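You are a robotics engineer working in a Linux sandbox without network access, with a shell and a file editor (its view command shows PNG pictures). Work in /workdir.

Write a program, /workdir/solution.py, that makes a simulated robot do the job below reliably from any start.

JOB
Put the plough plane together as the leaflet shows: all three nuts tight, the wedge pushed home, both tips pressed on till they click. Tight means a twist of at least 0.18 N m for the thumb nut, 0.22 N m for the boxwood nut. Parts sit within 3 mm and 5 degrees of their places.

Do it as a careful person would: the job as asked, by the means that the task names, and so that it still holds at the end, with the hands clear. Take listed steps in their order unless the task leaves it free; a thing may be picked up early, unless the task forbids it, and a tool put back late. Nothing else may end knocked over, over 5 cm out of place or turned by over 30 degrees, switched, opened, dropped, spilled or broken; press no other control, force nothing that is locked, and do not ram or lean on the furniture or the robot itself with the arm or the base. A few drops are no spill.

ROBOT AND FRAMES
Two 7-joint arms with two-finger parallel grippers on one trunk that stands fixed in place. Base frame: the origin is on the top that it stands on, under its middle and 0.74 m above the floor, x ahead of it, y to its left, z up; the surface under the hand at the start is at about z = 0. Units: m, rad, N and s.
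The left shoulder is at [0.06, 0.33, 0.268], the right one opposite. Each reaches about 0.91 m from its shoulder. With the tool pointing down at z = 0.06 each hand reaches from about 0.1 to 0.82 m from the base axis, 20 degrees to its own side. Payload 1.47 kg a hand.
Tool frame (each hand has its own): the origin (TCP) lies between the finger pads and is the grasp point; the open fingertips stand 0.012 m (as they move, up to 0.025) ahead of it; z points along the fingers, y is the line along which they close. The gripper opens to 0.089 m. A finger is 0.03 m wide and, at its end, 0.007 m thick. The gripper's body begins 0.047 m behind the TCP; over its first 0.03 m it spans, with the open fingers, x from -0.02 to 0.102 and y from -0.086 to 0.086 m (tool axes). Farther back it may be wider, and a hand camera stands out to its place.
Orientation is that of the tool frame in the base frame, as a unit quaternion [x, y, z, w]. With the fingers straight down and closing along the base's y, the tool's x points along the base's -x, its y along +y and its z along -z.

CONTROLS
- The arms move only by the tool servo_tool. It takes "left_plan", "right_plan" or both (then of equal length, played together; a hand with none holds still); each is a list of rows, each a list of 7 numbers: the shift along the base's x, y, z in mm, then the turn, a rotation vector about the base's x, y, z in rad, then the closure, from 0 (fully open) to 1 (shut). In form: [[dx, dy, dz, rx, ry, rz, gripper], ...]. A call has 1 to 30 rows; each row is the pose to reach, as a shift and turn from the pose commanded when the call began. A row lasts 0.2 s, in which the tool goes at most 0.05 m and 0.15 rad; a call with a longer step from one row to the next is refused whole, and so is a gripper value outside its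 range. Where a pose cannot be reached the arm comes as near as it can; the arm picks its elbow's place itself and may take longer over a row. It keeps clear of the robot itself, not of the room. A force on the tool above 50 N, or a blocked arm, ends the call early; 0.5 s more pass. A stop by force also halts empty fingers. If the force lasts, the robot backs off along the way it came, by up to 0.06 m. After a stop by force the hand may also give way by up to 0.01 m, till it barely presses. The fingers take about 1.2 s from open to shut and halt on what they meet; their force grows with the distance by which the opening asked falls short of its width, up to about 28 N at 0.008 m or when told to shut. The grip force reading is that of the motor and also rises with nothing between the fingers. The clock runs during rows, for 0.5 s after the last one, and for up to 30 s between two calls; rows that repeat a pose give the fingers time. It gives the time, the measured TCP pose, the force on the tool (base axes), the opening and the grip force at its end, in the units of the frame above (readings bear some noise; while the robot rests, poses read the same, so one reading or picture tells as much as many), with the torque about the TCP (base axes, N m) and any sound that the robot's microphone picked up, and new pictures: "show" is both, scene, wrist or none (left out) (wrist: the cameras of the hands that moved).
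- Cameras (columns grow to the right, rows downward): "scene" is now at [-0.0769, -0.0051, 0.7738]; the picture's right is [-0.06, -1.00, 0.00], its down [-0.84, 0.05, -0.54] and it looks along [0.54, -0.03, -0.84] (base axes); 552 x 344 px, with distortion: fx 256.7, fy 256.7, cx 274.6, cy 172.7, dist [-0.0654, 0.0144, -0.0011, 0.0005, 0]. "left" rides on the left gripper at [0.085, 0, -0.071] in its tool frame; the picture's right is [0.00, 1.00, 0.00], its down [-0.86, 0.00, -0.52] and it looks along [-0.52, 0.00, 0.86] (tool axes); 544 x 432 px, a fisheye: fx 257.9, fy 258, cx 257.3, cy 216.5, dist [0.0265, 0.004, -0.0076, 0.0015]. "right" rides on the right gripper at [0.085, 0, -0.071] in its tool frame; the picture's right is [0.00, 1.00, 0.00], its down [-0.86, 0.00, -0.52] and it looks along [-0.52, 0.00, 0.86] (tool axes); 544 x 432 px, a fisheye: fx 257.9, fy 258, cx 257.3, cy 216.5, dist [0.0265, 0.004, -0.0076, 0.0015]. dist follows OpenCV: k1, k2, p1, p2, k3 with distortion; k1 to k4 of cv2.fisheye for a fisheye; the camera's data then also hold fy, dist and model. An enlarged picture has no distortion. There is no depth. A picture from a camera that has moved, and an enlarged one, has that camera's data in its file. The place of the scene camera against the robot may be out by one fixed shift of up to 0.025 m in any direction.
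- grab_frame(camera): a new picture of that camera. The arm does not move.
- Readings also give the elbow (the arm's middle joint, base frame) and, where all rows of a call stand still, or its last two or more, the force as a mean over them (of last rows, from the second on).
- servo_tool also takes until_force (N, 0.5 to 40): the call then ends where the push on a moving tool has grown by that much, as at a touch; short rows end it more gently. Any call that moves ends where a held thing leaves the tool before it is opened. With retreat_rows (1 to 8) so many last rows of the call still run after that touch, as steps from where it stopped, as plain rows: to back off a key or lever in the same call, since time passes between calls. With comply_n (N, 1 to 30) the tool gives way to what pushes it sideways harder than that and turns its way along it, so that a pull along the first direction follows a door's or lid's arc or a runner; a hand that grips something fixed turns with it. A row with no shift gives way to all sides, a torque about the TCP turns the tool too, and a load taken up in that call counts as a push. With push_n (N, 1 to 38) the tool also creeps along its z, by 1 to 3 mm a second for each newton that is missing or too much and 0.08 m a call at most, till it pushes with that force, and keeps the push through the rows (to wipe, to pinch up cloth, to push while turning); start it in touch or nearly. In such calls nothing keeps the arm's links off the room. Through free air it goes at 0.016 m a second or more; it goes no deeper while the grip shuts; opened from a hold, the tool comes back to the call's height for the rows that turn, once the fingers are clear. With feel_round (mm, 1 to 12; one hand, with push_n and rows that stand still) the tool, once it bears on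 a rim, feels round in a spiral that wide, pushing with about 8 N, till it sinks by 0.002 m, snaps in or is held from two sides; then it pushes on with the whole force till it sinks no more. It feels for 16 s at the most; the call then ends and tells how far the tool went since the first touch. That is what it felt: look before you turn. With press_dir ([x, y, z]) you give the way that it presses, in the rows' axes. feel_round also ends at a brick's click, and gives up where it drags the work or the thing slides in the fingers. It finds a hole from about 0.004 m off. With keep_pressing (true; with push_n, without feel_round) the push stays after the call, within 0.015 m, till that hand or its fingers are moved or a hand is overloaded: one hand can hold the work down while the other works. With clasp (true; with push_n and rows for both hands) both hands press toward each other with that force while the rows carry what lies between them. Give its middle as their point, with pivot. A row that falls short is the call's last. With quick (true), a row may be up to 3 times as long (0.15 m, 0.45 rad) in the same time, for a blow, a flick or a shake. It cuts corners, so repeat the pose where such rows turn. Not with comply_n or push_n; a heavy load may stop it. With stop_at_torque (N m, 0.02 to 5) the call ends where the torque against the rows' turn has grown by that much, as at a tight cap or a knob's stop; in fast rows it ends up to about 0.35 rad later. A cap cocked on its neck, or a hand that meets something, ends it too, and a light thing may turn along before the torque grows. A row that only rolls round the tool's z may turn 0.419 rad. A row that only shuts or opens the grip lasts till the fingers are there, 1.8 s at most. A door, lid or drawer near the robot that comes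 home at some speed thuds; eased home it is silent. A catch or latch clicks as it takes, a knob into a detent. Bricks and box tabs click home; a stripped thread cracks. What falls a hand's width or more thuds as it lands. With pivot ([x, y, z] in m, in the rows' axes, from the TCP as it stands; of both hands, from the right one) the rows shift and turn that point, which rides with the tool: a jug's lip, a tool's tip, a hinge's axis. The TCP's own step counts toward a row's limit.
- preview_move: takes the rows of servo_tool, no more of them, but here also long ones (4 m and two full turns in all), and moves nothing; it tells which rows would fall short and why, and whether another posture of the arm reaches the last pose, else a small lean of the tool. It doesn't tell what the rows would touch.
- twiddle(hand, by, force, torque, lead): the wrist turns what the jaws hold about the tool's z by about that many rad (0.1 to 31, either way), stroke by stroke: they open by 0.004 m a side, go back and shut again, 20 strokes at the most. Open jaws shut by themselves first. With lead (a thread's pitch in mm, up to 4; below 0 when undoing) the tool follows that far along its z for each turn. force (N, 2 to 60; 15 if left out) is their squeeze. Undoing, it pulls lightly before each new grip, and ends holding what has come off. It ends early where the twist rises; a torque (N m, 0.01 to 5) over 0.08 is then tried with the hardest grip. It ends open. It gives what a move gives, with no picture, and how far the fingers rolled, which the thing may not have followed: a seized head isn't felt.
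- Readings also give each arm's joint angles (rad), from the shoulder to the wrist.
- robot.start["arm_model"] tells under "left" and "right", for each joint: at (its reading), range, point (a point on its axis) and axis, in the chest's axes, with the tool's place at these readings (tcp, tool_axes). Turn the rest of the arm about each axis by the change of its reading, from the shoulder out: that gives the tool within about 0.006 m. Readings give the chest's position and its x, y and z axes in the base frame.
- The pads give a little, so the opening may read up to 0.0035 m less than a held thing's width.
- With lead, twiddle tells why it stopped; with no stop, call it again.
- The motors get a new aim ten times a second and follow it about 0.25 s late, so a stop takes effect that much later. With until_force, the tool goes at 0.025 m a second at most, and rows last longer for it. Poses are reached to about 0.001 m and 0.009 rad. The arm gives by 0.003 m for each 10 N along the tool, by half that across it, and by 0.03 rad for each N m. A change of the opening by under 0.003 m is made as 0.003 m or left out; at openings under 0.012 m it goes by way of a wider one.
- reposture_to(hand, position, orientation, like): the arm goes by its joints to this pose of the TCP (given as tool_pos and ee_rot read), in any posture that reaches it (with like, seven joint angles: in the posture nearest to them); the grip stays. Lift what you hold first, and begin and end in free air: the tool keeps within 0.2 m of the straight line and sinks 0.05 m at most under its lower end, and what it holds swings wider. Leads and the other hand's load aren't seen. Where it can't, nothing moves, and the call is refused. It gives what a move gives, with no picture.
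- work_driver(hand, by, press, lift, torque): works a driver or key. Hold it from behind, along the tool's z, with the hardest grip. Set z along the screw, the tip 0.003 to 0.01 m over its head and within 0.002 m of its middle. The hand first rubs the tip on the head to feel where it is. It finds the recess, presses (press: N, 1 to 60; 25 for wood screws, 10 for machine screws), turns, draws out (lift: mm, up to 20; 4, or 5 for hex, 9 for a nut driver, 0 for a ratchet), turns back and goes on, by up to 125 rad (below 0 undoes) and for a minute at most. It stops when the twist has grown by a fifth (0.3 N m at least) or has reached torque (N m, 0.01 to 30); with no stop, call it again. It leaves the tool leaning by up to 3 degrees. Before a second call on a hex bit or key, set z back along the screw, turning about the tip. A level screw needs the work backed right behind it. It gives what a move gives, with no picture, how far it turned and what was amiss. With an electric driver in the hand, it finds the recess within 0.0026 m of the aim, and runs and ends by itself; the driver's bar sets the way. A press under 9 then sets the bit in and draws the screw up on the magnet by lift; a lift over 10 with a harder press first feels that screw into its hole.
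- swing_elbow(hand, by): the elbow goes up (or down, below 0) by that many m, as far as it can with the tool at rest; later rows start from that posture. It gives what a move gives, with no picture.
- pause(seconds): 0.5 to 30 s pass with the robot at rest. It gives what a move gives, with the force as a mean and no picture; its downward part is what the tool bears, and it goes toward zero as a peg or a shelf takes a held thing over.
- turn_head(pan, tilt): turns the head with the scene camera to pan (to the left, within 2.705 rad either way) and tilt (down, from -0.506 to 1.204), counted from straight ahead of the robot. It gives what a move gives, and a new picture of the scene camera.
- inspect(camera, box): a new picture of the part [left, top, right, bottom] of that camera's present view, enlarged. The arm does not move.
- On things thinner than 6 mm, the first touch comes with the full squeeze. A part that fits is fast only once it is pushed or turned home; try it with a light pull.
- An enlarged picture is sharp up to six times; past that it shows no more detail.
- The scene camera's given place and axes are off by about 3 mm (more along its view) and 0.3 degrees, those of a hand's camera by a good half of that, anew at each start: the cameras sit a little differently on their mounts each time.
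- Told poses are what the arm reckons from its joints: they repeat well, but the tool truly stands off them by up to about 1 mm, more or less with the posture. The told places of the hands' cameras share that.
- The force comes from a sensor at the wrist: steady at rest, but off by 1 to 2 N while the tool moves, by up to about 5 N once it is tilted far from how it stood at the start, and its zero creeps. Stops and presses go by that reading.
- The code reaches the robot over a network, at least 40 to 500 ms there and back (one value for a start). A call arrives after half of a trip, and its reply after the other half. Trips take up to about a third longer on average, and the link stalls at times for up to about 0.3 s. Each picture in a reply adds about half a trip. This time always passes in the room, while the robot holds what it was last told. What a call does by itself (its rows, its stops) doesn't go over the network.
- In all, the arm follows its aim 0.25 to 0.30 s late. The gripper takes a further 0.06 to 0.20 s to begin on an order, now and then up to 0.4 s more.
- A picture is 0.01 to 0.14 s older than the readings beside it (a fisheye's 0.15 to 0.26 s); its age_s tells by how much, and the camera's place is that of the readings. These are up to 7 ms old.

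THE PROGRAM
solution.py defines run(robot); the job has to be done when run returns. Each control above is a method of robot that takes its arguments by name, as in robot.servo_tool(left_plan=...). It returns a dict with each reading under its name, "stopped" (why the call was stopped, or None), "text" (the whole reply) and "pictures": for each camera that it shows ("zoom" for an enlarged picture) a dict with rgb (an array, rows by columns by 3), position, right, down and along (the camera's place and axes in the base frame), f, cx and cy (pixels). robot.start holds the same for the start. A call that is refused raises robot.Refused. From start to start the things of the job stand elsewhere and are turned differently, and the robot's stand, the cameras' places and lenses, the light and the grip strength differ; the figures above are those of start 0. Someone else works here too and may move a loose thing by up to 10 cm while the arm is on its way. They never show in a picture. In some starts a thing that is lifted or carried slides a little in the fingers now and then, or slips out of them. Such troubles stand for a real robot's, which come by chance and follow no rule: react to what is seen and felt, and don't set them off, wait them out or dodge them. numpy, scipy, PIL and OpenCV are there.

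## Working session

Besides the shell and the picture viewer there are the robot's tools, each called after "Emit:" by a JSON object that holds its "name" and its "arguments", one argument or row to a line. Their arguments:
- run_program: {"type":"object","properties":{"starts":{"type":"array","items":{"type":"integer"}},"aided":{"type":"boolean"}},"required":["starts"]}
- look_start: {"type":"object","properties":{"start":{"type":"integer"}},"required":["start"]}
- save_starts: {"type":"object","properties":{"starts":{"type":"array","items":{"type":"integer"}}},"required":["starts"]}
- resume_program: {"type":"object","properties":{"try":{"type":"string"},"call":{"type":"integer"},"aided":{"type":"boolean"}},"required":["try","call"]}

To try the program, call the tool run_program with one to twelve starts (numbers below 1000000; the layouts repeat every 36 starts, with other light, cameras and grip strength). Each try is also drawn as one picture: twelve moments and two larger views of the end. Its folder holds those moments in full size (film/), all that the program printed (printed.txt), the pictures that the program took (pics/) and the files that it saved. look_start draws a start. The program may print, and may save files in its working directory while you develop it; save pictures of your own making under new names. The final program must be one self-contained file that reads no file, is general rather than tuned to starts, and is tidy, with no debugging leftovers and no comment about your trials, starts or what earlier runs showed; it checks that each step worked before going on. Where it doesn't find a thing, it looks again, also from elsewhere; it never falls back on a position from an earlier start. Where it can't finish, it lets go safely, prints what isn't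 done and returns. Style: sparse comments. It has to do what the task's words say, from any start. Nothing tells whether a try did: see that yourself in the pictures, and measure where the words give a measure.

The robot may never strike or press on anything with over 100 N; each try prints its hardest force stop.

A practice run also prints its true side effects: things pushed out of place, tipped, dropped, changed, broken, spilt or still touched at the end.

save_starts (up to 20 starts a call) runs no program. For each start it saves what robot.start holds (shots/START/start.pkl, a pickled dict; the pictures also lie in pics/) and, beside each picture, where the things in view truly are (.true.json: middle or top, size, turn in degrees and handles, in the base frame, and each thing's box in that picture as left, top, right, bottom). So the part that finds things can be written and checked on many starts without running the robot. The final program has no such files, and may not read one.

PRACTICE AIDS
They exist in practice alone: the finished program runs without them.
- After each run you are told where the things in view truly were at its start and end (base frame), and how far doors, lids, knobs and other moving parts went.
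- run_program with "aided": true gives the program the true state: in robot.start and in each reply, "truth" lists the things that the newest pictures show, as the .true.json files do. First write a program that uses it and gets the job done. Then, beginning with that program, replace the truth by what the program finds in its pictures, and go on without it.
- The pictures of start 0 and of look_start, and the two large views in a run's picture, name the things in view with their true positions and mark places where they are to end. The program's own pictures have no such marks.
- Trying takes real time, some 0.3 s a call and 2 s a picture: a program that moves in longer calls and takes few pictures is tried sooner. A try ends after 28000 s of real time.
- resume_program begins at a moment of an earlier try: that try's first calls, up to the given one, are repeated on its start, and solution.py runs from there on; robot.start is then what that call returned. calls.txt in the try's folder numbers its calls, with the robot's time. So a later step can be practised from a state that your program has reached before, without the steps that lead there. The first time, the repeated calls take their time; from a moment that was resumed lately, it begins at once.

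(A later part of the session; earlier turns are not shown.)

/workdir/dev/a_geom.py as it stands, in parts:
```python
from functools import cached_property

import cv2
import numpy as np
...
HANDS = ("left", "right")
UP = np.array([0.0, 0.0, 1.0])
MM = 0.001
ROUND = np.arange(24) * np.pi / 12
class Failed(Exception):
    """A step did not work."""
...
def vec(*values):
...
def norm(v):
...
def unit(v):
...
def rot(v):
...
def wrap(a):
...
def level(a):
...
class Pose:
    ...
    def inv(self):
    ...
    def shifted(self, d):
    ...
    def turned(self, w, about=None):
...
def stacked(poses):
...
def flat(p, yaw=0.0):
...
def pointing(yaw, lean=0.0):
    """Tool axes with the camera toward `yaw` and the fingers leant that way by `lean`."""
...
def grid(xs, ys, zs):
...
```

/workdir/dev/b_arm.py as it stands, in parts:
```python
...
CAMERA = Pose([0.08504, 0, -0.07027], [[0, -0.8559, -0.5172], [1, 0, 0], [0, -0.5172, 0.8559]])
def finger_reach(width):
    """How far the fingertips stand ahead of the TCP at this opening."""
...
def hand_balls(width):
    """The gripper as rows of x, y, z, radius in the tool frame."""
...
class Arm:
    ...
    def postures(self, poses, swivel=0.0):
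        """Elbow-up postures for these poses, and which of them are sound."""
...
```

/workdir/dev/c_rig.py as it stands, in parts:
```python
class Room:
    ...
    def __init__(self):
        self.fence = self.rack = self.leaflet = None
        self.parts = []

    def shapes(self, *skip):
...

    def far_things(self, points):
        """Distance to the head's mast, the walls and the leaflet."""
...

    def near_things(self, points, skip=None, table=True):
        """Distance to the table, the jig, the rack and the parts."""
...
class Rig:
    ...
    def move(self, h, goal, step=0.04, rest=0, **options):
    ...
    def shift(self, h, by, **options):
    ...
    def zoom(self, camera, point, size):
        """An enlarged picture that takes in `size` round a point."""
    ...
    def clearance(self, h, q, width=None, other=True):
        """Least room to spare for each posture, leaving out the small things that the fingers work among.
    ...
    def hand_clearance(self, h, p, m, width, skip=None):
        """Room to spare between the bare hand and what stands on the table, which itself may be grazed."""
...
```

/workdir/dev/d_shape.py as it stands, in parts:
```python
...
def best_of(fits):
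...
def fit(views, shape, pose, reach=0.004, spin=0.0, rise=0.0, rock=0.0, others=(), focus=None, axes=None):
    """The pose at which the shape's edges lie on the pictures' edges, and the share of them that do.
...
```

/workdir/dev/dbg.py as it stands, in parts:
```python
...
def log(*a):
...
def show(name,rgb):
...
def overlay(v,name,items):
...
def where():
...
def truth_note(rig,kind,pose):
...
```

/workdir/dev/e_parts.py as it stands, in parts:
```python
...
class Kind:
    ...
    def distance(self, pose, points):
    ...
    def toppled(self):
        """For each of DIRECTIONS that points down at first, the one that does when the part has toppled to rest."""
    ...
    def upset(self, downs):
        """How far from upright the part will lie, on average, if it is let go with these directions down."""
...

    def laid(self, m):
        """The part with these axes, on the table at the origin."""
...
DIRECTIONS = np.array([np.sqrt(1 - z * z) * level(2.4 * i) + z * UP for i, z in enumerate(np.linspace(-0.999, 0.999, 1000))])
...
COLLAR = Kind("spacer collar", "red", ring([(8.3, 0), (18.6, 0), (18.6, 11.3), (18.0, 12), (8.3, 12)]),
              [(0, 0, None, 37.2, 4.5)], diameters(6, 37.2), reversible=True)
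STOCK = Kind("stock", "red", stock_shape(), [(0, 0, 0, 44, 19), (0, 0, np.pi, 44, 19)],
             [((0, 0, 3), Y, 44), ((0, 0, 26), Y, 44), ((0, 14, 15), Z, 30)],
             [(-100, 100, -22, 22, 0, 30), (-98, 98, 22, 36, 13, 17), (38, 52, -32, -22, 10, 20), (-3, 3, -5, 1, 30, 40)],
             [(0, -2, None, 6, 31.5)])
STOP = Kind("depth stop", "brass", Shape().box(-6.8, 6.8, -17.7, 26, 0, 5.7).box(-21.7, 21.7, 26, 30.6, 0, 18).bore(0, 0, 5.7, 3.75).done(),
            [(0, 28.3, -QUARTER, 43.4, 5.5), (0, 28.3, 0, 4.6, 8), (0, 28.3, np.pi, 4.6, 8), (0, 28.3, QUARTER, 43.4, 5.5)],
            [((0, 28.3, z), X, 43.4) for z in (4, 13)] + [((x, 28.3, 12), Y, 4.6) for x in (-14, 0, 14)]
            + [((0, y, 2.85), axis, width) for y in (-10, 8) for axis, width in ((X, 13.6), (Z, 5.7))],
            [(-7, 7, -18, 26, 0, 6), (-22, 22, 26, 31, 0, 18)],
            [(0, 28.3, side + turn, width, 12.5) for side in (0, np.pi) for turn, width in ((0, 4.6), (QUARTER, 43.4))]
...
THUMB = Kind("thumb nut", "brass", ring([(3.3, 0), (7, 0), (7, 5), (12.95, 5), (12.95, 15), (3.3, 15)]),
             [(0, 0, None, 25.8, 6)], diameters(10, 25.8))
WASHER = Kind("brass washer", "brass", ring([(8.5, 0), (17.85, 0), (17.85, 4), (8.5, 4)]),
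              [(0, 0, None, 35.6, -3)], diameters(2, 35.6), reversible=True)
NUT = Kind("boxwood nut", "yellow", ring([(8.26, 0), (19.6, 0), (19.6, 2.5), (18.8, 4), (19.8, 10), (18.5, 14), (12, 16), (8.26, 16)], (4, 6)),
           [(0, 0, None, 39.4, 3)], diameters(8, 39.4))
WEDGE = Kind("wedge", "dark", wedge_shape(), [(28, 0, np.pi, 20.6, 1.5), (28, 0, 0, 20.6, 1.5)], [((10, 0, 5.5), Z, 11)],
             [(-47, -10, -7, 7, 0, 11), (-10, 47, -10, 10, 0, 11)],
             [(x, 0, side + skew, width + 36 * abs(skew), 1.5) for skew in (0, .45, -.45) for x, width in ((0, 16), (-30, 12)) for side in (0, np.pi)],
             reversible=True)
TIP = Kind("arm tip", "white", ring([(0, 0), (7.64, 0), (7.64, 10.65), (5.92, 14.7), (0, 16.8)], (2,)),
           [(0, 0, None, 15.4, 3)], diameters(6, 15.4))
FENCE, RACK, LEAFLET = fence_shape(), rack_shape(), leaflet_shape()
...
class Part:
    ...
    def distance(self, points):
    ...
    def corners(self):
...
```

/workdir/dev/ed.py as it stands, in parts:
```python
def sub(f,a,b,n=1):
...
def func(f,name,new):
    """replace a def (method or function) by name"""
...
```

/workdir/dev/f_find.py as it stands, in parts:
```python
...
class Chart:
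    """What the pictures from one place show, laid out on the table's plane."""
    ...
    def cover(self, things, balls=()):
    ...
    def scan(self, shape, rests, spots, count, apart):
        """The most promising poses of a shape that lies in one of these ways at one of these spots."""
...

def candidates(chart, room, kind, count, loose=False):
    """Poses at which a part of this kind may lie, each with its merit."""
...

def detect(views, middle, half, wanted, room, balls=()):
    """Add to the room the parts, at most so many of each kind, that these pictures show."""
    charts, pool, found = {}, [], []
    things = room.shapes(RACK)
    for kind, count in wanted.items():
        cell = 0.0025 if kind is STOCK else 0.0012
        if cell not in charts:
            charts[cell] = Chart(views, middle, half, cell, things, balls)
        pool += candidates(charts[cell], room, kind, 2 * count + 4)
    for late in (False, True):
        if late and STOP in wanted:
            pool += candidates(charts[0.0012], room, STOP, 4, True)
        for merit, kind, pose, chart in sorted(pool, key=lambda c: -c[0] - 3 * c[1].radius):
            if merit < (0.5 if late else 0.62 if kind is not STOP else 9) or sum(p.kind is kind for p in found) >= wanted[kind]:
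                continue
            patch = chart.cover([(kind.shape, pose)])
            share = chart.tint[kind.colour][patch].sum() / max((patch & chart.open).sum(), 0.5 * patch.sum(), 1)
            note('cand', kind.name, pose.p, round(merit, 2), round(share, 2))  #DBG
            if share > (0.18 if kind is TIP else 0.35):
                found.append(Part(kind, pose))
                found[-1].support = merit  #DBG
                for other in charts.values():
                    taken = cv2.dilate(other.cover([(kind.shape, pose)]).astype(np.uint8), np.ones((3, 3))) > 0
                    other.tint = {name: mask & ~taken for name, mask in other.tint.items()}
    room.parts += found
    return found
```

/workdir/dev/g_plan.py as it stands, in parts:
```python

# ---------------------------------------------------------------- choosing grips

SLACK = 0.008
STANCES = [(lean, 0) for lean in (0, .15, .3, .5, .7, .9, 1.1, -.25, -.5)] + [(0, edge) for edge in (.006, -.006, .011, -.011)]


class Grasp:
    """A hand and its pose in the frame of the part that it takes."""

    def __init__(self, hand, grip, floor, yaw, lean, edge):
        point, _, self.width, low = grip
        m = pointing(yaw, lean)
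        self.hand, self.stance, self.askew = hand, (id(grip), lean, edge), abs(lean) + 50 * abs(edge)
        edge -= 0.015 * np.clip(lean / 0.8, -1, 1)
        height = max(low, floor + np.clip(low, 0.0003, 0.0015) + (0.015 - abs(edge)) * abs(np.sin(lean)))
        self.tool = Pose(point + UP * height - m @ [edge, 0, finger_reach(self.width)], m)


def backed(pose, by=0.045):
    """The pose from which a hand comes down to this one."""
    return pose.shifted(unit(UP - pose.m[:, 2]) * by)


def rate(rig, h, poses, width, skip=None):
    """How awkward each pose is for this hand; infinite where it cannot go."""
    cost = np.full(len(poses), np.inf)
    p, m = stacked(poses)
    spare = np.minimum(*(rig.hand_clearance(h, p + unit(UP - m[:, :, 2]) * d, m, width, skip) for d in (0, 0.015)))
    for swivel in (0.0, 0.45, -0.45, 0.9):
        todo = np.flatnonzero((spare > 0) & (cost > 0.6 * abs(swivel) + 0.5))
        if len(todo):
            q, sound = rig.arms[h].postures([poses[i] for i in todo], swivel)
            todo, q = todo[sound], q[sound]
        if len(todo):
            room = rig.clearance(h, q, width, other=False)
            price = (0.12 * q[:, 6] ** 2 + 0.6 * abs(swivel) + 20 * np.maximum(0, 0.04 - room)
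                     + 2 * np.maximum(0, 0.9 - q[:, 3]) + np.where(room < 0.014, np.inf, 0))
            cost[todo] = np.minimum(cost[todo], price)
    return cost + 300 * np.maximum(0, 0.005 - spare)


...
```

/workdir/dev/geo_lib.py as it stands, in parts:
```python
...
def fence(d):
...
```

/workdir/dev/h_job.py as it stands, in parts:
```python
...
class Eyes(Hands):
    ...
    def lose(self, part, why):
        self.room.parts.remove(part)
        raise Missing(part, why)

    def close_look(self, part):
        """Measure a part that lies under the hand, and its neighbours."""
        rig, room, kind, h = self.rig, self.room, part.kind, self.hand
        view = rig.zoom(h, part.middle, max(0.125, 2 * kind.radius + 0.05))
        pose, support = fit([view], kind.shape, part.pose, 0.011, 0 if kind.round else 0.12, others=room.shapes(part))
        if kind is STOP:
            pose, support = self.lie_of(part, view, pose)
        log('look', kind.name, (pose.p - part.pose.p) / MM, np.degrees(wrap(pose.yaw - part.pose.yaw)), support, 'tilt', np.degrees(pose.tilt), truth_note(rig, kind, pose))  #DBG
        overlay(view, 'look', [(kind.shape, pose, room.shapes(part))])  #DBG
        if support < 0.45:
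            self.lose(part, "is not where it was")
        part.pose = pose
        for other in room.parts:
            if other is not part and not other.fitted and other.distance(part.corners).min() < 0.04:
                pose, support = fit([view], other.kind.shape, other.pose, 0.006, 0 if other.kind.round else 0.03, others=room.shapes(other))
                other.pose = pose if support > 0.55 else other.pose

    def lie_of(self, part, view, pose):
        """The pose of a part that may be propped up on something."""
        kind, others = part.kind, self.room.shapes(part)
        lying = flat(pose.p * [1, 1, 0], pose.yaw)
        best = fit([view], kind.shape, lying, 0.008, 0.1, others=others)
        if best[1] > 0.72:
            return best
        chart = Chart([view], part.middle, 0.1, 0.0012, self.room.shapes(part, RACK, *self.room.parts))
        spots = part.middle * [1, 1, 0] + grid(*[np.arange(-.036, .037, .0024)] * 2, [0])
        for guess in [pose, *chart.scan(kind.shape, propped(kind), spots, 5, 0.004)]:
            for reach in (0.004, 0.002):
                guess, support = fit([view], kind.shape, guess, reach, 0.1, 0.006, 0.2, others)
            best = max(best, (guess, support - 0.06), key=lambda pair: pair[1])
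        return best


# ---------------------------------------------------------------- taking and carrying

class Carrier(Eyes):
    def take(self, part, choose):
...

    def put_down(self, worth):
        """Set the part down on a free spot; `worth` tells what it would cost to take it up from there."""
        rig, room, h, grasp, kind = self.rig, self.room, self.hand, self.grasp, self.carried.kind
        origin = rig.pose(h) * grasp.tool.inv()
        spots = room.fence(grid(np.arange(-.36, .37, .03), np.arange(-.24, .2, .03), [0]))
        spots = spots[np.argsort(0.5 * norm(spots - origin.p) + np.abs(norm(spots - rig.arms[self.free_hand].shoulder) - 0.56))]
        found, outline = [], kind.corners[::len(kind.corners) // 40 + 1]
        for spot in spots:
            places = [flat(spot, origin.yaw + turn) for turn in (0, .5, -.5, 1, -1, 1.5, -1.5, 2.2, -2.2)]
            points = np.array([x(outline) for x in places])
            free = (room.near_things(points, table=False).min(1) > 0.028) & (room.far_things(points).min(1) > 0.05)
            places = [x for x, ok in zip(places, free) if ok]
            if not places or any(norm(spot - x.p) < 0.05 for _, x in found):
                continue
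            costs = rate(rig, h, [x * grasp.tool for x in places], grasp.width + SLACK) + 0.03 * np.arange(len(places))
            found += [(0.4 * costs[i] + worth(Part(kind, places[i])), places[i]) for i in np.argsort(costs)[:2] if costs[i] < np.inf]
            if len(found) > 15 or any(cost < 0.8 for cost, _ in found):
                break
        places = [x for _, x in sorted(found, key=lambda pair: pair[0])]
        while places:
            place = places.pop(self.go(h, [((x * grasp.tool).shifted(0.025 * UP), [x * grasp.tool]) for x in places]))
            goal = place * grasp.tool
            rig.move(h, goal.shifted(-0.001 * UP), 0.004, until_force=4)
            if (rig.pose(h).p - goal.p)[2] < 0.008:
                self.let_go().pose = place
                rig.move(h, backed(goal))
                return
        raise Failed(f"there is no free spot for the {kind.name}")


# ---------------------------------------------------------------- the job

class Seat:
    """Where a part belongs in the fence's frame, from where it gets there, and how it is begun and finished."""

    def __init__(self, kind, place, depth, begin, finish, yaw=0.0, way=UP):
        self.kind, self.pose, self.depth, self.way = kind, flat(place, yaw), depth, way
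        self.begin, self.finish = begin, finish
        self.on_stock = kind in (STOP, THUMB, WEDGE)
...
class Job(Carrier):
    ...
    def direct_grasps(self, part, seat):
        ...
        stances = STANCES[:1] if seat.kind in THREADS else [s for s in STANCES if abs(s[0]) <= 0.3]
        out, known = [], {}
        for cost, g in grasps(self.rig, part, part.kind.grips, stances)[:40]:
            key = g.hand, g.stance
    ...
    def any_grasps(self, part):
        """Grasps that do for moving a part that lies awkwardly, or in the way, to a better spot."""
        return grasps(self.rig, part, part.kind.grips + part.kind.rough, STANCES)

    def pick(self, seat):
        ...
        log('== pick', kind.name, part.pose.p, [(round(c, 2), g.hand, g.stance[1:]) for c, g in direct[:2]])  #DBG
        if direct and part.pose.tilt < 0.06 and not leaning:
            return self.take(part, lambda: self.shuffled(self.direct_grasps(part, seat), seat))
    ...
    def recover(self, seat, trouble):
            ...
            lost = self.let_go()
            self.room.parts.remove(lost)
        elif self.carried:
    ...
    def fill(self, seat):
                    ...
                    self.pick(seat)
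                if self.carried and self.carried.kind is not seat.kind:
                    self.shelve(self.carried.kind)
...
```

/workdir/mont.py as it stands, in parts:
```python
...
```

```bash
cd /workdir && cat > /tmp/e1.py <<'EOF'
exec(open('/workdir/dev/ed.py').read())
open('/workdir/dev/g_plan.py','w').write('''

# ---------------------------------------------------------------- choosing grips

SLACK, WIDE = 0.008, 0.026
STANCES = [(lean, 0) for lean in (0, .15, .3, .5, .7, .9, 1.1, -.25, -.5)] + [(0, edge) for edge in (.006, -.006, .011, -.011)]
LEANS = (0, .3, .6, .9, 1.1, 1.25, -.3, -.5)
TILTS = [pointing(0, lean) for lean in LEANS] + [rot(side * X) @ pointing(0) for side in (.5, -.5, .75, -.75, .95, -.95)]


class Grasp:
    """A hand, its pose in the frame of the part that it takes, and the part's width there.

    For a part that has fallen over, `lie` is the pose in which it is to be let go.
    """

    def __init__(self, hand, tool, width, stance=None, lie=None):
        self.hand, self.tool, self.width, self.stance, self.lie = hand, tool, width, stance, lie


def from_above(grip, floor, yaw, lean, edge):
    point, _, width, low = grip
    m = pointing(yaw, lean)
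    edge -= 0.015 * np.clip(lean / 0.8, -1, 1)
    height = max(low, floor + np.clip(low, 0.0003, 0.0015) + (0.015 - abs(edge)) * abs(np.sin(lean)))
    return Pose(point + UP * height - m @ [edge, 0, finger_reach(width)], m)


def way_out(m):
    """The direction in which a hand with these axes leaves a part: upward and back, between the pads."""
    return unit(UP - m[..., 2] - m[..., 1] * m[..., 2, 1:2])


def backed(pose, by=0.045):
    return pose.shifted(way_out(pose.m) * by)


def rate(rig, h, poses, width, skip=None):
    """How awkward each pose is for this hand; infinite where it cannot go."""
    cost = np.full(len(poses), np.inf)
    p, m = stacked(poses)
    spare = np.minimum(*(rig.hand_clearance(h, p + way_out(m) * d, m, width, skip) for d in (0, 0.015)))
    for swivel in (0.0, 0.45, -0.45, 0.9):
        todo = np.flatnonzero((spare > 0) & (cost > 0.6 * abs(swivel) + 0.5))
        if len(todo):
            q, sound = rig.arms[h].postures([poses[i] for i in todo], swivel)
            todo, q = todo[sound], q[sound]
        if len(todo):
            room = rig.clearance(h, q, width, other=False)
            price = (0.12 * q[:, 6] ** 2 + 0.6 * abs(swivel) + 20 * np.maximum(0, 0.04 - room)
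                     + 2 * np.maximum(0, 0.9 - q[:, 3]) + np.where(room < 0.014, np.inf, 0))
            cost[todo] = np.minimum(cost[todo], price)
    return cost + 300 * np.maximum(0, 0.005 - spare)


def blind(room, part, poses):
    """Whether something hides the part from the camera of a hand that is about to come down to each pose."""
    eyes = np.array([backed(x)(CAMERA.p) for x in poses])
    lines = part.middle + np.linspace(0.1, 0.7, 13)[:, None, None] * (eyes - part.middle)
    return room.near_things(lines, part).min(0) < 0.002


def reach_costs(rig, h, part, tools, width, skip=None):
    poses = [part.pose * tool for tool in tools]
    walled = rig.room.fence.inv()(rig.arms[h].shoulder)[1] > 0.15
    return rate(rig, h, poses, width + SLACK, skip) + 1.2 * blind(rig.room, part, poses) + 0.4 * walled


def grasps(rig, part, grips, stances):
    """The workable grasps on an upright part, each with its cost."""
    out, floor = [], -part.pose.p[2] if part.kind is WASHER else 0.0
    for h in HANDS:
        for rank, grip in enumerate(grips):
            options = [Grasp(h, from_above(grip, floor, yaw, *stance), grip[2], (rank, *stance))
                       for yaw in (ROUND if grip[1] is None else [grip[1]]) for stance in stances]
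            costs = reach_costs(rig, h, part, [g.tool for g in options], grip[2], part)
            out += [(cost + np.abs(g.stance) @ [0.15, 1.5, 75], g) for cost, g in zip(costs, options) if cost < np.inf]
    return sorted(out, key=lambda pair: pair[0])


def righting(kind, tool, width):
    """The pose in which a part in this hold is best let go so that it topples upright, or toward that, and its cost."""
    balls = hand_balls(width + WIDE)
    lies = [kind.laid(m @ tool.m.T) for m in TILTS]
    drops = np.maximum(0, 0.002 - vec(*(((lie * tool)(balls[:, :3])[:, 2] - balls[:, 3]).min() for lie in lies)))
    costs = 2 * kind.upset(-vec(*(lie.m[2] for lie in lies))) + 0.4 * np.arccos(-vec(*TILTS)[:, 2, 2]) + 40 * drops
    best = np.argmin(costs)
    return lies[best].shifted(UP * drops[best]), costs[best]


def pinches(rig, part):
    """The workable grasps on a part that has fallen over, each with its cost."""
    out, down = [], -part.pose.m[2]
    for point, axis, width in part.kind.pinches:
        slant, options = abs(axis @ down), []
        if slant > (0.14 if part.kind.round else 0.55):
            continue
        balls, z = hand_balls(width + SLACK), unit(down - axis * (axis @ down))
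        for y, lean, (edge, depth, _) in product((axis, -axis), LEANS, grid([0, -.006, .006, -.011, .011], [.003, .007], [0])):
            m = np.c_[np.cross(y, z), y, z] @ rot(lean * Y)
            tool = Pose(point - m @ [edge, 0, finger_reach(width) - depth], m)
            if ((part.pose * tool)(balls[:, :3])[:, 2] - balls[:, 3]).min() > 0.0003:
                lie, cost = righting(part.kind, tool, width)
                options.append((cost + 0.6 * abs(lean) + slant + 30 * abs(edge) - 50 * depth, tool, lie))
        options = sorted(options, key=lambda option: option[0])[:40]
        for h in HANDS if options else ():
            costs = reach_costs(rig, h, part, [tool for _, tool, _ in options], width)
            out += [(cost + price, Grasp(h, tool, width, lie=lie)) for cost, (price, tool, lie) in zip(costs, options) if cost < np.inf]
    return sorted(out, key=lambda pair: pair[0])
''')
sub('a_geom','from functools import cached_property\n','from functools import cached_property\nfrom itertools import product\n')
sub('c_rig','        self.parts = []\n','        self.parts, self.lost = [], []\n')
sub('c_rig','''    def far_things(self, points):''','''    def mislaid(self, kind):
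        """Whether a part of this kind has gone astray, and so may have fallen over."""
        return any(part.kind is kind for part in self.lost)

    def forget(self, part):
        self.parts.remove(part)
        self.lost.append(part)

    def far_things(self, points):''')
sub('e_parts','''    def laid(self, m):''','''    def spins(self, pose):
        """Whether a turn about the vertical shows on the part in this pose."""
        return not self.round or pose.tilt > 0.1

    def laid(self, m):''')
func('f_find','propped','''
def upright(kind, cell):
    return turns(1 if kind.round else int(2.5 * kind.radius / cell), kind.middle)


def overturned(kind, cell):
    return [turn * fall for fall in kind.falls for turn in turns(max(24, int(2.5 * kind.radius / cell)) if kind.spins(fall) else 1)]


def propped(kind, _):
    """The ways in which a part may lie with one side, or all of it, on something else."""
    out = []
    for rest in turns(1 if kind.round else 24, kind.middle):
        out += [rest.shifted(UP * z) for z in (0.008, 0.016)]
        for tilted in (rest.turned(level(a) * tilt, np.zeros(3)) for a in ROUND[::3] for tilt in (0.25, 0.48)):
            out.append(tilted.shifted(-UP * tilted(kind.corners)[:, 2].min()))
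    return out


DOUBT = {upright: 0.0, overturned: 0.04, propped: 0.08}
''')
func('f_find','candidates','''
def candidates(chart, room, kind, count, lying):
    """Poses at which a part of this kind may be lying in this way, each with its merit."""
    loose = lying is propped
    spots = chart.spots(cv2.erode(chart.tint[kind.colour].astype(np.uint8), np.ones((2, 2))), 0.012)
    spots = spots[room.far_things(spots) > 0.005]
    if not loose:
        spots = spots[room.near_things(spots + 0.003 * UP, table=False) > 0.004]
    out = []
    for pose in chart.scan(kind.shape, lying(kind, chart.cell), spots, count, 0.004 if loose else 0.012):
        views = chart.facing(pose(kind.middle), kind.radius)
        pose, support = fit(views, kind.shape, pose, 3 * chart.cell, kind.spins(pose) * 3 * chart.cell / kind.radius,
                            0.004 * loose, 0.15 * loose, room.shapes())
        patch = chart.cover([(kind.shape, pose)])
        seen = (patch & chart.open).sum() / max(1, patch.sum())
        mistaken = sum(p.kind is kind and norm(p.middle - pose(kind.middle)) < 0.01 for p in room.lost)
        if room.near_things(pose(kind.corners)).min() > -0.005:
            out.append(((support - DOUBT[lying] - 0.08 * max(0, mistaken - 1)) * min(1.0, 0.4 + seen), kind, pose, chart))
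    return out
''')
func('f_find','detect','''
def detect(views, middle, half, wanted, room, balls=()):
    """Add to the room the parts, at most so many of each kind, that these pictures show."""
    cells = {kind: 0.0025 if kind is STOCK else 0.0012 for kind in wanted}
    charts = {cell: Chart(views, middle, half, cell, room.shapes(RACK), balls) for cell in set(cells.values())}
    pool, found = [], []
    for kind, count in wanted.items():
        for lying in (upright, overturned)[:1 + room.mislaid(kind)]:
            pool += candidates(charts[cells[kind]], room, kind, 2 * count + 4, lying)
    for late in (False, True):
        for kind in wanted if late else ():
            if (kind is STOP or room.mislaid(kind)) and sum(p.kind is kind for p in found) < wanted[kind]:
                pool += candidates(charts[cells[kind]], room, kind, 4, propped)
        for merit, kind, pose, chart in sorted(pool, key=lambda c: -c[0] - 3 * c[1].radius):
            if merit < (0.5 if late else 0.62 if kind is not STOP else 9) or sum(p.kind is kind for p in found) >= wanted[kind]:
                continue
            patch = chart.cover([(kind.shape, pose)])
            share = chart.tint[kind.colour][patch].sum() / max((patch & chart.open).sum(), 0.5 * patch.sum(), 1)
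            note('cand', kind.name, pose.p, round(merit, 2), round(share, 2))  #DBG
            if share > (0.18 if kind is TIP else 0.35):
                found.append(Part(kind, pose))
                found[-1].support = merit  #DBG
                for other in charts.values():
                    taken = cv2.dilate(other.cover([(kind.shape, pose)]).astype(np.uint8), np.ones((3, 3))) > 0
                    other.tint = {name: mask & ~taken for name, mask in other.tint.items()}
    room.parts += found
''')
sub('h_job','''        self.room.parts.remove(part)
        raise Missing''','''        self.room.forget(part)
        raise Missing''')
func('h_job','close_look','''
    def close_look(self, part):
        """Measure a part that lies under the hand, and its neighbours."""
        rig, room, kind, h = self.rig, self.room, part.kind, self.hand
        view = rig.zoom(h, part.middle, max(0.125, 2 * kind.radius + 0.05))
        pose, support = fit([view], kind.shape, part.pose, 0.011, 0.12 * kind.spins(part.pose), others=room.shapes(part))
        if kind is STOP or room.mislaid(kind):
            pose, support = self.lie_of(part, view, pose)
        log('look', kind.name, (pose.p - part.pose.p) / MM, np.degrees(wrap(pose.yaw - part.pose.yaw)), support, 'tilt', np.degrees(np.arccos(np.clip(pose.m[2, 2], -1, 1))), truth_note(rig, kind, pose))  #DBG
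        overlay(view, 'look', [(kind.shape, pose, room.shapes(part))])  #DBG
        if support < 0.45:
            self.lose(part, "is not where it was")
        part.pose = pose
        for other in room.parts:
            if other is not part and not other.fitted and other.distance(part.corners).min() < 0.04:
                pose, support = fit([view], other.kind.shape, other.pose, 0.006, 0.03 * other.kind.spins(other.pose), others=room.shapes(other))
                other.pose = pose if support > 0.55 else other.pose
''')
func('h_job','lie_of','''
    def lie_of(self, part, view, pose):
        """The pose of a part that may be propped up on something, or have fallen over, and its support."""
        room, kind, others = self.room, part.kind, self.room.shapes(part)
        cell = max(0.0012, kind.radius / 60)
        chart = Chart([view], part.middle, kind.radius + 0.075, cell, room.shapes(part, RACK, *room.parts))
        spots = part.middle * [1, 1, 0] + grid(*[np.arange(-.036, .037, 2 * cell)] * 2, [0])
        lying = flat(pose(kind.middle) * [1, 1, 0], pose.yaw) * Pose(-kind.middle * [1, 1, 0])
        best = fit([view], kind.shape, lying, 0.008, 0.1 * kind.spins(lying), others=others)
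        for way in (upright, overturned) * room.mislaid(kind) + (propped,):
            if way is propped and best[1] > 0.72:
                break
            for guess in [pose] * (way is propped) + chart.scan(kind.shape, way(kind, cell), spots, 5 if way is propped else 3, 0.004):
                for reach in (0.004, 0.002):
                    guess, support = fit([view], kind.shape, guess, reach, 0.1 * kind.spins(guess), 0.075 * DOUBT[way], 2.5 * DOUBT[way], others)
                log('   lie', way.__name__, np.degrees(np.arccos(np.clip(guess.m[2, 2], -1, 1))), support)  #DBG
                best = best_of([best, (guess, support - 0.75 * DOUBT[way])])
        return best
''')
func('h_job','put_down','''
    def put_down(self, worth):
        """Set the part down on a free spot; `worth` tells what it would cost to take it up from there."""
        rig, room, h, grasp, kind = self.rig, self.room, self.hand, self.grasp, self.carried.kind
        lie, margin, slack = (grasp.lie, 0.05, WIDE) if grasp.lie else (Pose(), 0.028, SLACK)
        tool = lie * grasp.tool
        origin = rig.pose(h) * tool.inv()
        spots = room.fence(grid(np.arange(-.36, .37, .03), np.arange(-.24, .2, .03), [0]))
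        spots = spots[np.argsort(0.5 * norm(spots - origin.p) + np.abs(norm(spots - rig.arms[self.free_hand].shoulder) - 0.56))]
        found, outline = [], lie(kind.corners[::len(kind.corners) // 40 + 1])
        for spot in spots:
            places = [flat(spot, origin.yaw + turn) for turn in (0, .5, -.5, 1, -1, 1.5, -1.5, 2.2, -2.2, 3)]
            points = np.array([x(outline) for x in places])
            free = (room.near_things(points, table=False).min(1) > margin) & (room.far_things(points).min(1) > margin + 0.022)
            places = [x for x, ok in zip(places, free) if ok]
            if not places or any(norm(spot - x.p) < 0.05 for _, x in found):
                continue
            costs = rate(rig, h, [x * tool for x in places], grasp.width + slack) + 0.03 * np.arange(len(places))
            found += [(0.4 * costs[i] + worth(Part(kind, places[i])), places[i]) for i in np.argsort(costs)[:2] if costs[i] < np.inf]
            if len(found) > 15 or any(cost < 0.8 for cost, _ in found):
                break
        places = [x for _, x in sorted(found, key=lambda pair: pair[0])]
        while places:
            place = places.pop(self.go(h, [((x * tool).shifted(0.025 * UP), [x * tool]) for x in places]))
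            goal = place * tool
            rig.move(h, goal.shifted(-0.001 * UP), 0.004, until_force=4)
            if (rig.pose(h).p - goal.p)[2] < 0.008:
                part = self.let_go(slack)
                part.pose = place * lie
                if grasp.lie:
                    rig.shift(h, -0.045 * goal.m[:, 2] * [1, 1, 0], step=0.008)
                rig.move(h, backed(rig.pose(h)))
                if grasp.lie:
                    room.forget(part)
                    self.search(place.p, kind)
                return
        raise Failed(f"there is no free spot for the {kind.name}")
''')
sub('h_job','''        out, known = [], {}
        for cost, g in grasps(self.rig, part, part.kind.grips, stances)[:40]:''','''        out, known = [], {}
        for cost, g in [] if part.fallen else grasps(self.rig, part, part.kind.grips, stances)[:40]:''')
sub('h_job','''        return grasps(self.rig, part, part.kind.grips + part.kind.rough, STANCES)''','''        return pinches(self.rig, part) if part.fallen else grasps(self.rig, part, part.kind.grips + part.kind.rough, STANCES)''')
sub('h_job','''            self.room.parts.remove(lost)''','''            self.room.forget(lost)''')
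sub('h_job','''if self.carried and self.carried.kind is not seat.kind:''','''if self.carried and (self.carried.kind is not seat.kind or self.grasp.lie):''')
sub('h_job','''part.pose.tilt < 0.06 and not leaning''','''part.pose.tilt < 0.06 and not leaning''')
EOF
python3 /tmp/e1.py && python3 build.py && cat > /tmp/t1.py <<'EOF'
PIECES=('a_geom','b_arm','d_shape','e_parts','c_rig','f_find','g_plan','h_job')
exec(open('/workdir/dev/lib.py').read())
exec(open('/workdir/dev/truth.py').read())
from tab import things
class R:
    start=start(19)
job=Job(R); from_truth(job.room,things(19)); rig=job.rig
print(job.room.fence.p)
for part in list({p.kind:p for p in job.room.parts}.values()):
    keep=part.pose
    for fall in part.kind.falls:
        out=[]
        for yaw in (0,1,2.2,4,5.2):
            part.pose=flat([.3,-.25,0],yaw)*fall; t=time.time()
            job.room.parts,ps=[part],job.room.parts
            o=pinches(rig,part); job.room.parts=ps
            if not o: out.append('none'); continue
            c,g=o[0]; w=(part.pose*g.tool); r=g.lie*g.tool
            out.append(f'c{c:.1f} w{g.width/MM:.0f} in{np.degrees(w.tilt):.0f} out{np.degrees(r.tilt):.0f}{"s" if abs(r.m[2,1])>.2 else ""} part{np.degrees(np.arccos(np.clip(g.lie.m[2,2],-1,1))):.0f}->{np.degrees(part.kind.upset(-g.lie.m[2])):.0f} d{g.lie(part.kind.corners)[:,2].min()/MM:.0f}')
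        print(part.kind.name,round(np.degrees(np.arccos(fall.m[2,2]))),f'{time.time()-t:.1f}s',' | '.join(out))
    part.pose=keep
EOF
python3 /tmp/t1.py
```

```text
[ 0.5  -0.04  0.  ]
arm tip 90 0.2s none | none | none | c4.6 w15 in0 out0 part90->90 d0 | c4.8 w15 in0 out0 part90->90 d0
arm tip 160 0.7s none | c4.8 w15 in5 out34 part127->91 d0 | c4.6 w15 in52 out0 part109->90 d0 | c5.3 w15 in5 out29 part132->95 d9 | c5.3 w15 in5 out29 part132->96 d3
boxwood nut 180 1.7s c5.5 w39 in29 out63 part88->97 d0 | c5.9 w39 in17 out72 part91->104 d10 | c6.0 w39 in63 out29 part88->97 d0 | c6.0 w39 in17 out72 part91->105 d10 | c6.1 w39 in63 out29 part88->99 d0
boxwood nut 89 0.2s none | c1.7 w39 in0 out34 part54->3 d0 | c1.6 w39 in52 out0 part37->0 d0 | none | none
brass washer 90 0.2s none | none | none | none | none
depth stop 164 0.5s c5.1 w14 in17 out63 part115->91 d0 | c5.3 w14 in29 out52 part115->91 d0 | c1.9 w43 in29 out72 part64->1 d0 | c2.0 w43 in29 out72 part64->1 d0 | c5.1 w14 in29 out52 part115->91 d0
depth stop 90 0.8s c0.9 w14 in17 out29 part44->0 d0 | c1.0 w14 in17 out29 part44->0 d0 | c0.9 w6 in17 out43s part47->0 d0 | c0.8 w14 in0 out52 part38->0 d0 | c1.0 w6 in17 out43s part47->0 d0
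depth stop 90 0.6s none | c1.4 w5 in25 out17 part56->1 d0 | c1.3 w5 in25 out17 part56->1 d0 | c1.2 w6 in17 out43s part47->0 d2 | c1.7 w6 in0 out29s part61->7 d6
depth stop 90 0.7s none | c1.6 w6 in0 out29s part61->8 d6 | c1.4 w6 in17 out43s part47->0 d2 | c1.4 w5 in25 out17 part56->1 d0 | c1.3 w5 in25 out17 part56->1 d0
stock 155 0.3s none | none | c3.8 w44 in37 out72 part80->39 d0 | c3.3 w44 in37 out72 part80->39 d0 | none
stock 151 0.3s c3.3 w44 in40 out72 part80->39 d0 | c3.2 w44 in40 out72 part80->39 d0 | none | none | c3.7 w44 in40 out72 part80->39 d0
stock 90 0.2s c0.9 w30 in0 out43s part47->0 d0 | c1.1 w30 in17 out43s part47->0 d0 | c1.0 w30 in17 out43s part47->0 d0 | c1.0 w30 in0 out43s part47->0 d0 | c0.8 w30 in17 out43s part47->0 d0
spacer collar 90 0.3s none | none | none | none | c1.1 w37 in52 out0 part142->0 d0
thumb nut 90 0.2s none | c1.6 w26 in17 out17 part56->5 d0 | c1.5 w26 in17 out17 part56->5 d0 | none | none
thumb nut 180 1.3s c5.1 w26 in52 out29 part100->92 d1 | c5.4 w26 in52 out29 part100->92 d1 | c5.3 w26 in52 out29 part100->92 d1 | c5.3 w26 in52 out29 part100->91 d1 | c5.1 w26 in52 out29 part100->91 d1
wedge 90 0.2s none | c1.6 w11 in17 out54s part36->0 d4 | c1.5 w11 in17 out54s part36->0 d4 | none | none
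wedge 90 0.1s none | c1.7 w11 in17 out54s part36->0 d4 | c1.4 w11 in17 out54s part36->0 d4 | none | none
```

```bash
cd /workdir && sed -i 's/\[.3,-.25,0\]/[.45,.2,0]/; s/print(job.room.fence.p)/print(job.room.fence.p,job.room.fence.yaw,job.room.leaflet.p)/' /tmp/t1.py && python3 /tmp/t1.py
```

```text
[ 0.5  -0.04  0.  ] 3.141592653589793 [ 0.46 -0.28  0.  ]
arm tip 90 0.2s c0.9 w15 in0 out63 part27->0 d2 | c1.1 w15 in17 out52 part21->0 d6 | c1.3 w15 in29 out34 part27->0 d6 | c1.2 w15 in17 out52 part21->0 d6 | c1.0 w15 in0 out63 part27->0 d2
arm tip 160 0.4s c3.6 w15 in0 out34 part126->91 d5 | c3.7 w15 in17 out17 part126->91 d0 | c3.7 w15 in0 out29 part132->95 d4 | c3.8 w15 in17 out17 part126->91 d0 | c3.6 w15 in17 out17 part126->91 d0
boxwood nut 180 1.3s c4.6 w39 in29 out63 part88->96 d0 | c4.6 w39 in29 out63 part88->96 d0 | c4.6 w39 in29 out63 part88->96 d0 | c4.6 w39 in29 out63 part88->97 d0 | c4.6 w39 in29 out63 part88->96 d0
boxwood nut 89 0.1s c0.4 w39 in0 out34 part54->3 d0 | c0.5 w39 in17 out17 part54->3 d0 | c0.6 w39 in29 out17 part43->0 d0 | c0.6 w39 in29 out17 part43->0 d0 | c0.4 w39 in0 out34 part54->3 d0
brass washer 90 0.1s c0.1 w36 in0 out29 part119->0 d0 | c0.3 w36 in29 out0 part61->0 d0 | c0.2 w36 in0 out29 part61->0 d0 | c0.3 w36 in29 out0 part119->0 d0 | c0.2 w36 in0 out29 part119->0 d0
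depth stop 164 0.4s c1.0 w43 in29 out72 part64->1 d0 | c1.0 w43 in29 out72 part64->1 d0 | c1.0 w43 in29 out72 part64->1 d0 | c1.1 w43 in29 out72 part64->1 d0 | c1.1 w43 in29 out72 part64->1 d0
depth stop 90 0.8s c0.5 w6 in0 out43s part47->0 d0 | c0.5 w14 in17 out29 part44->0 d0 | c0.5 w6 in0 out43s part47->0 d0 | c0.5 w14 in0 out52 part38->0 d0 | c0.5 w6 in0 out43s part47->0 d0
depth stop 90 0.5s c1.0 w6 in17 out43s part47->0 d2 | c0.9 w6 in17 out29s part61->6 d0 | c0.9 w6 in17 out29s part61->6 d0 | c1.0 w6 in0 out29s part61->7 d9 | c1.0 w6 in0 out29s part61->7 d9
depth stop 90 0.5s c0.9 w6 in17 out43s part47->0 d2 | c0.9 w6 in17 out43s part47->0 d2 | c1.0 w6 in17 out43s part47->0 d2 | c0.9 w6 in17 out29s part61->6 d0 | c1.1 w6 in17 out43s part47->0 d2
stock 155 0.1s c3.0 w44 in37 out72 part80->39 d0 | c3.1 w44 in37 out72 part80->39 d0 | c3.1 w44 in37 out72 part80->39 d0 | c3.0 w44 in37 out72 part80->39 d0 | c3.0 w44 in37 out72 part80->39 d0
stock 151 0.1s c3.1 w44 in40 out72 part80->39 d0 | c3.1 w44 in40 out72 part80->39 d0 | c3.1 w44 in40 out72 part80->39 d0 | c3.2 w44 in40 out72 part80->39 d0 | c3.2 w44 in40 out72 part80->39 d0
stock 90 0.2s c0.4 w30 in0 out43s part47->0 d0 | c0.5 w30 in0 out43s part47->0 d0 | c0.4 w30 in0 out43s part47->0 d0 | c0.5 w30 in0 out43s part47->0 d0 | c0.4 w30 in0 out43s part47->0 d0
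spacer collar 90 0.1s c0.3 w37 in0 out34 part56->1 d0 | c0.5 w37 in17 out17 part56->1 d0 | c0.3 w37 in0 out34 part124->0 d0 | c0.4 w37 in17 out17 part124->0 d0 | c0.3 w37 in0 out34 part56->1 d0
thumb nut 90 0.1s c0.4 w26 in0 out34 part56->5 d0 | c0.6 w26 in17 out17 part56->5 d0 | c0.5 w26 in0 out29 part61->9 d0 | c0.7 w26 in0 out29 part61->9 d0 | c0.5 w26 in0 out34 part56->5 d0
thumb nut 180 1.0s c4.6 w26 in52 out29 part100->91 d1 | c4.6 w26 in52 out29 part100->92 d1 | c4.6 w26 in52 out29 part100->92 d1 | c4.6 w26 in52 out29 part100->91 d1 | c4.6 w26 in52 out29 part100->91 d1
wedge 90 0.1s c1.0 w11 in17 out54s part36->0 d4 | c1.1 w11 in17 out54s part36->0 d4 | c1.1 w11 in0 out54s part36->1 d16 | c1.2 w11 in17 out54s part36->0 d4 | c1.0 w11 in17 out54s part36->0 d4
wedge 90 0.1s c1.0 w11 in17 out54s part36->0 d4 | c1.1 w11 in17 out54s part36->0 d4 | c1.2 w11 in0 out54s part36->1 d16 | c1.2 w11 in17 out54s part36->0 d4 | c1.0 w11 in17 out54s part36->0 d4
```

```bash
cd /workdir && cat > /tmp/e2.py <<'EOF'
exec(open('/workdir/dev/ed.py').read())
sub('g_plan','''    costs = 2 * kind.upset(-vec(*(lie.m[2] for lie in lies))) + 0.4 * np.arccos(-vec(*TILTS)[:, 2, 2]) + 40 * drops
''','''    costs = 40 * drops + [2 * kind.upset(-lie.m[2]) + 30 * lie(kind.middle)[2] + 0.4 * Pose(m=m).tilt for lie, m in zip(lies, TILTS)]
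''')
EOF
python3 /tmp/e2.py; python3 /tmp/t1.py | grep -E "stock|tip"
cat > /tmp/flip.py <<'EOF'

def run(robot):
    job=Job(robot); job.find_fence(); job.search(); room=job.room
    plans=[[(STOCK,2.6),(THUMB,3.14),(COLLAR,1.57)],[(NUT,3.14),(TIP,1.57),(WEDGE,1.57),(STOP,2.8)]]
    for kind,target in plans[int(room.fence.m[0,0]<0)]:
        seat=next(s for s in job.seats if s.kind is kind)
        def upset(downs):
            w=np.exp((downs@DIRECTIONS.T-1)/0.015); return w@np.abs(np.arccos(np.clip(-kind.toppled[:,2],-1,1))-target)/w.sum(-1)
        kind.upset=upset
        angle=lambda p:np.arccos(np.clip(p.pose.m[2,2],-1,1))
        log('=========== upsetting',kind.name)
        for i in range(4):
            mine=[p for p in room.parts if p.kind is kind]
            if not mine: break
            part=max(mine,key=angle)
            log('=== now',np.degrees(angle(part)),part.pose.p)
            if abs(angle(part)-target)<.5: break
            try:
                job.take(part,lambda:[g for _,g in pinches(job.rig,part)]); job.shelve(kind)
            except Failed as e:
                log('FAILED',e,where())
                try: job.recover(seat,e)
                except Failed as e: log('FAILED',e,where())
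        del kind.upset
        log('=========== righting',kind.name)
        for i in range(5):
            mine=[p for p in room.parts if p.kind is kind]
            if not mine: break
            part=max(mine,key=angle)
            log('=== now',np.degrees(angle(part)),part.pose.p)
            try:
                fallen=part.fallen
                job.take(part,lambda:job.shuffled(job.any_grasps(part),seat)); job.shelve(kind)
                if not fallen: break
            except Failed as e:
                log('FAILED',e,where())
                try: job.recover(seat,e)
                except Failed as e: log('FAILED',e,where())
    job.withdraw(job.seats[0])
EOF
python3 build.py extra=/tmp/flip.py; python3 - <<'EOF'
import sys; sys.path.insert(0,'/workdir')
from tab import things
for s in range(36):
    f=[t for t in things(s) if t['name']=='plough fence'][0]; print(s,f['yaw'],end='; ')
EOF
```

```text
arm tip 90 0.1s c1.3 w15 in0 out63 part27->0 d2 | c1.4 w15 in17 out52 part21->0 d6 | c1.6 w15 in29 out34 part27->0 d6 | c1.5 w15 in17 out52 part21->0 d6 | c1.3 w15 in0 out63 part27->0 d2
arm tip 160 0.3s c3.8 w15 in0 out34 part126->91 d5 | c3.9 w15 in17 out17 part126->91 d0 | c3.9 w15 in0 out29 part132->95 d4 | c4.1 w15 in17 out17 part126->91 d0 | c3.9 w15 in17 out17 part126->91 d0
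stock 155 0.2s c6.1 w44 in37 out72 part80->39 d0 | c6.2 w44 in37 out72 part80->39 d0 | c6.1 w44 in37 out72 part80->39 d0 | c6.1 w44 in37 out72 part80->39 d0 | c6.1 w44 in37 out72 part80->39 d0
stock 151 0.2s c6.2 w44 in40 out72 part80->39 d0 | c6.1 w44 in40 out72 part80->39 d0 | c6.1 w44 in40 out72 part80->39 d0 | c6.3 w44 in40 out72 part80->39 d0 | c6.2 w44 in40 out72 part80->39 d0
stock 90 0.2s c1.4 w30 in0 out43s part47->0 d0 | c1.6 w30 in0 out43s part47->0 d0 | c1.5 w30 in0 out43s part47->0 d0 | c1.6 w30 in0 out43s part47->0 d0 | c1.5 w30 in0 out43s part47->0 d0
0 0.0; 1 0.0; 2 180.0; 3 180.0; 4 0.0; 5 180.0; 6 -180.0; 7 180.0; 8 0.0; 9 -180.0; 10 -180.0; 11 -180.0; 12 -180.0; 13 180.0; 14 -180.0; 15 -180.0; 16 180.0; 17 0.0; 18 -180.0; 19 180.0; 20 180.0; 21 -180.0; 22 -180.0; 23 -180.0; 24 -135.0; 25 -180.0; 26 0.0; 27 180.0; 28 -180.0; 29 180.0; 30 0.0; 31 -180.0; 32 -180.0; 33 0.0; 34 180.0; 35 0.0; 
```

```bash
cd /workdir && cat > /tmp/e2.py <<'EOF'
exec(open('/workdir/dev/ed.py').read())
sub('g_plan','for side in (.5, -.5, .75, -.75, .95, -.95)]','for side in (.5, -.5, .75, -.75, .95, -.95, 1.2, -1.2)]')
EOF
python3 /tmp/e2.py; python3 /tmp/t1.py | grep -E "stock|wedge|stop"; python3 build.py extra=/tmp/flip.py
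```

```text
depth stop 164 0.5s c1.8 w43 in29 out72 part64->1 d0 | c1.8 w43 in29 out72 part64->1 d0 | c1.8 w43 in29 out72 part64->1 d0 | c1.8 w43 in29 out72 part64->1 d0 | c1.9 w43 in29 out72 part64->1 d0
depth stop 90 0.9s c1.2 w6 in0 out54s part36->0 d0 | c1.2 w14 in17 out29 part44->0 d0 | c1.2 w6 in0 out54s part36->0 d0 | c1.1 w14 in0 out63 part27->0 d0 | c1.2 w14 in0 out63 part27->0 d0
depth stop 90 0.6s c1.6 w6 in17 out43s part47->0 d2 | c1.5 w6 in0 out29s part61->7 d9 | c1.5 w6 in0 out29s part61->7 d9 | c1.5 w6 in0 out29s part61->7 d9 | c1.5 w6 in0 out29s part61->7 d9
depth stop 90 0.7s c1.6 w6 in0 out43s part47->0 d13 | c1.5 w6 in0 out43s part47->0 d13 | c1.6 w6 in17 out43s part47->0 d2 | c1.5 w6 in0 out43s part47->0 d13 | c1.6 w6 in0 out43s part47->0 d13
stock 155 0.2s c6.1 w44 in37 out72 part80->39 d0 | c6.2 w44 in37 out72 part80->39 d0 | c6.1 w44 in37 out72 part80->39 d0 | c6.1 w44 in37 out72 part80->39 d0 | c6.1 w44 in37 out72 part80->39 d0
stock 151 0.2s c6.2 w44 in40 out72 part80->39 d0 | c6.1 w44 in40 out72 part80->39 d0 | c6.1 w44 in40 out72 part80->39 d0 | c6.3 w44 in40 out72 part80->39 d0 | c6.2 w44 in40 out72 part80->39 d0
stock 90 0.2s c1.4 w30 in0 out43s part47->0 d0 | c1.6 w30 in0 out43s part47->0 d0 | c1.5 w30 in0 out43s part47->0 d0 | c1.6 w30 in0 out43s part47->0 d0 | c1.5 w30 in0 out43s part47->0 d0
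wedge 90 0.1s c1.4 w11 in0 out54s part36->1 d16 | c1.6 w11 in0 out54s part36->1 d16 | c1.4 w11 in0 out54s part36->1 d16 | c1.6 w11 in0 out54s part36->1 d16 | c1.4 w11 in0 out54s part36->1 d16
wedge 90 0.1s c1.4 w11 in0 out54s part36->1 d16 | c1.5 w11 in0 out54s part36->1 d16 | c1.4 w11 in0 out54s part36->1 d16 | c1.5 w11 in0 out54s part36->1 d16 | c1.4 w11 in0 out54s part36->1 d16
```

```bash
cd /workdir && cat > /tmp/t2.py <<'EOF'
PIECES=('a_geom','b_arm','d_shape','e_parts','c_rig','f_find','g_plan','h_job')
exec(open('/workdir/dev/lib.py').read())
for a in range(60,300,10):
    d=vec(0,-np.sin(np.radians(a)),-np.cos(np.radians(a))); print(a,round(np.degrees(STOCK.upset(d))),end='; ')
print()
v=np.linalg.det(STOCK.shape.faces); print(v@STOCK.shape.faces.sum(1)/4/v.sum()/MM)
for f in STOCK.falls: print(f.m[2])
EOF
python3 /tmp/t2.py
```

```text
60 4; 70 32; 80 76; 90 90; 100 102; 110 133; 120 149; 130 151; 140 151; 150 151; 160 152; 170 154; 180 155; 190 155; 200 155; 210 155; 220 155; 230 155; 240 155; 250 154; 260 140; 270 88; 280 31; 290 6; 
[ 0.09  1.01 14.93]
[ 0.   -0.42 -0.91]
[-0.    0.49 -0.87]
[0.07 1.   0.  ]
```

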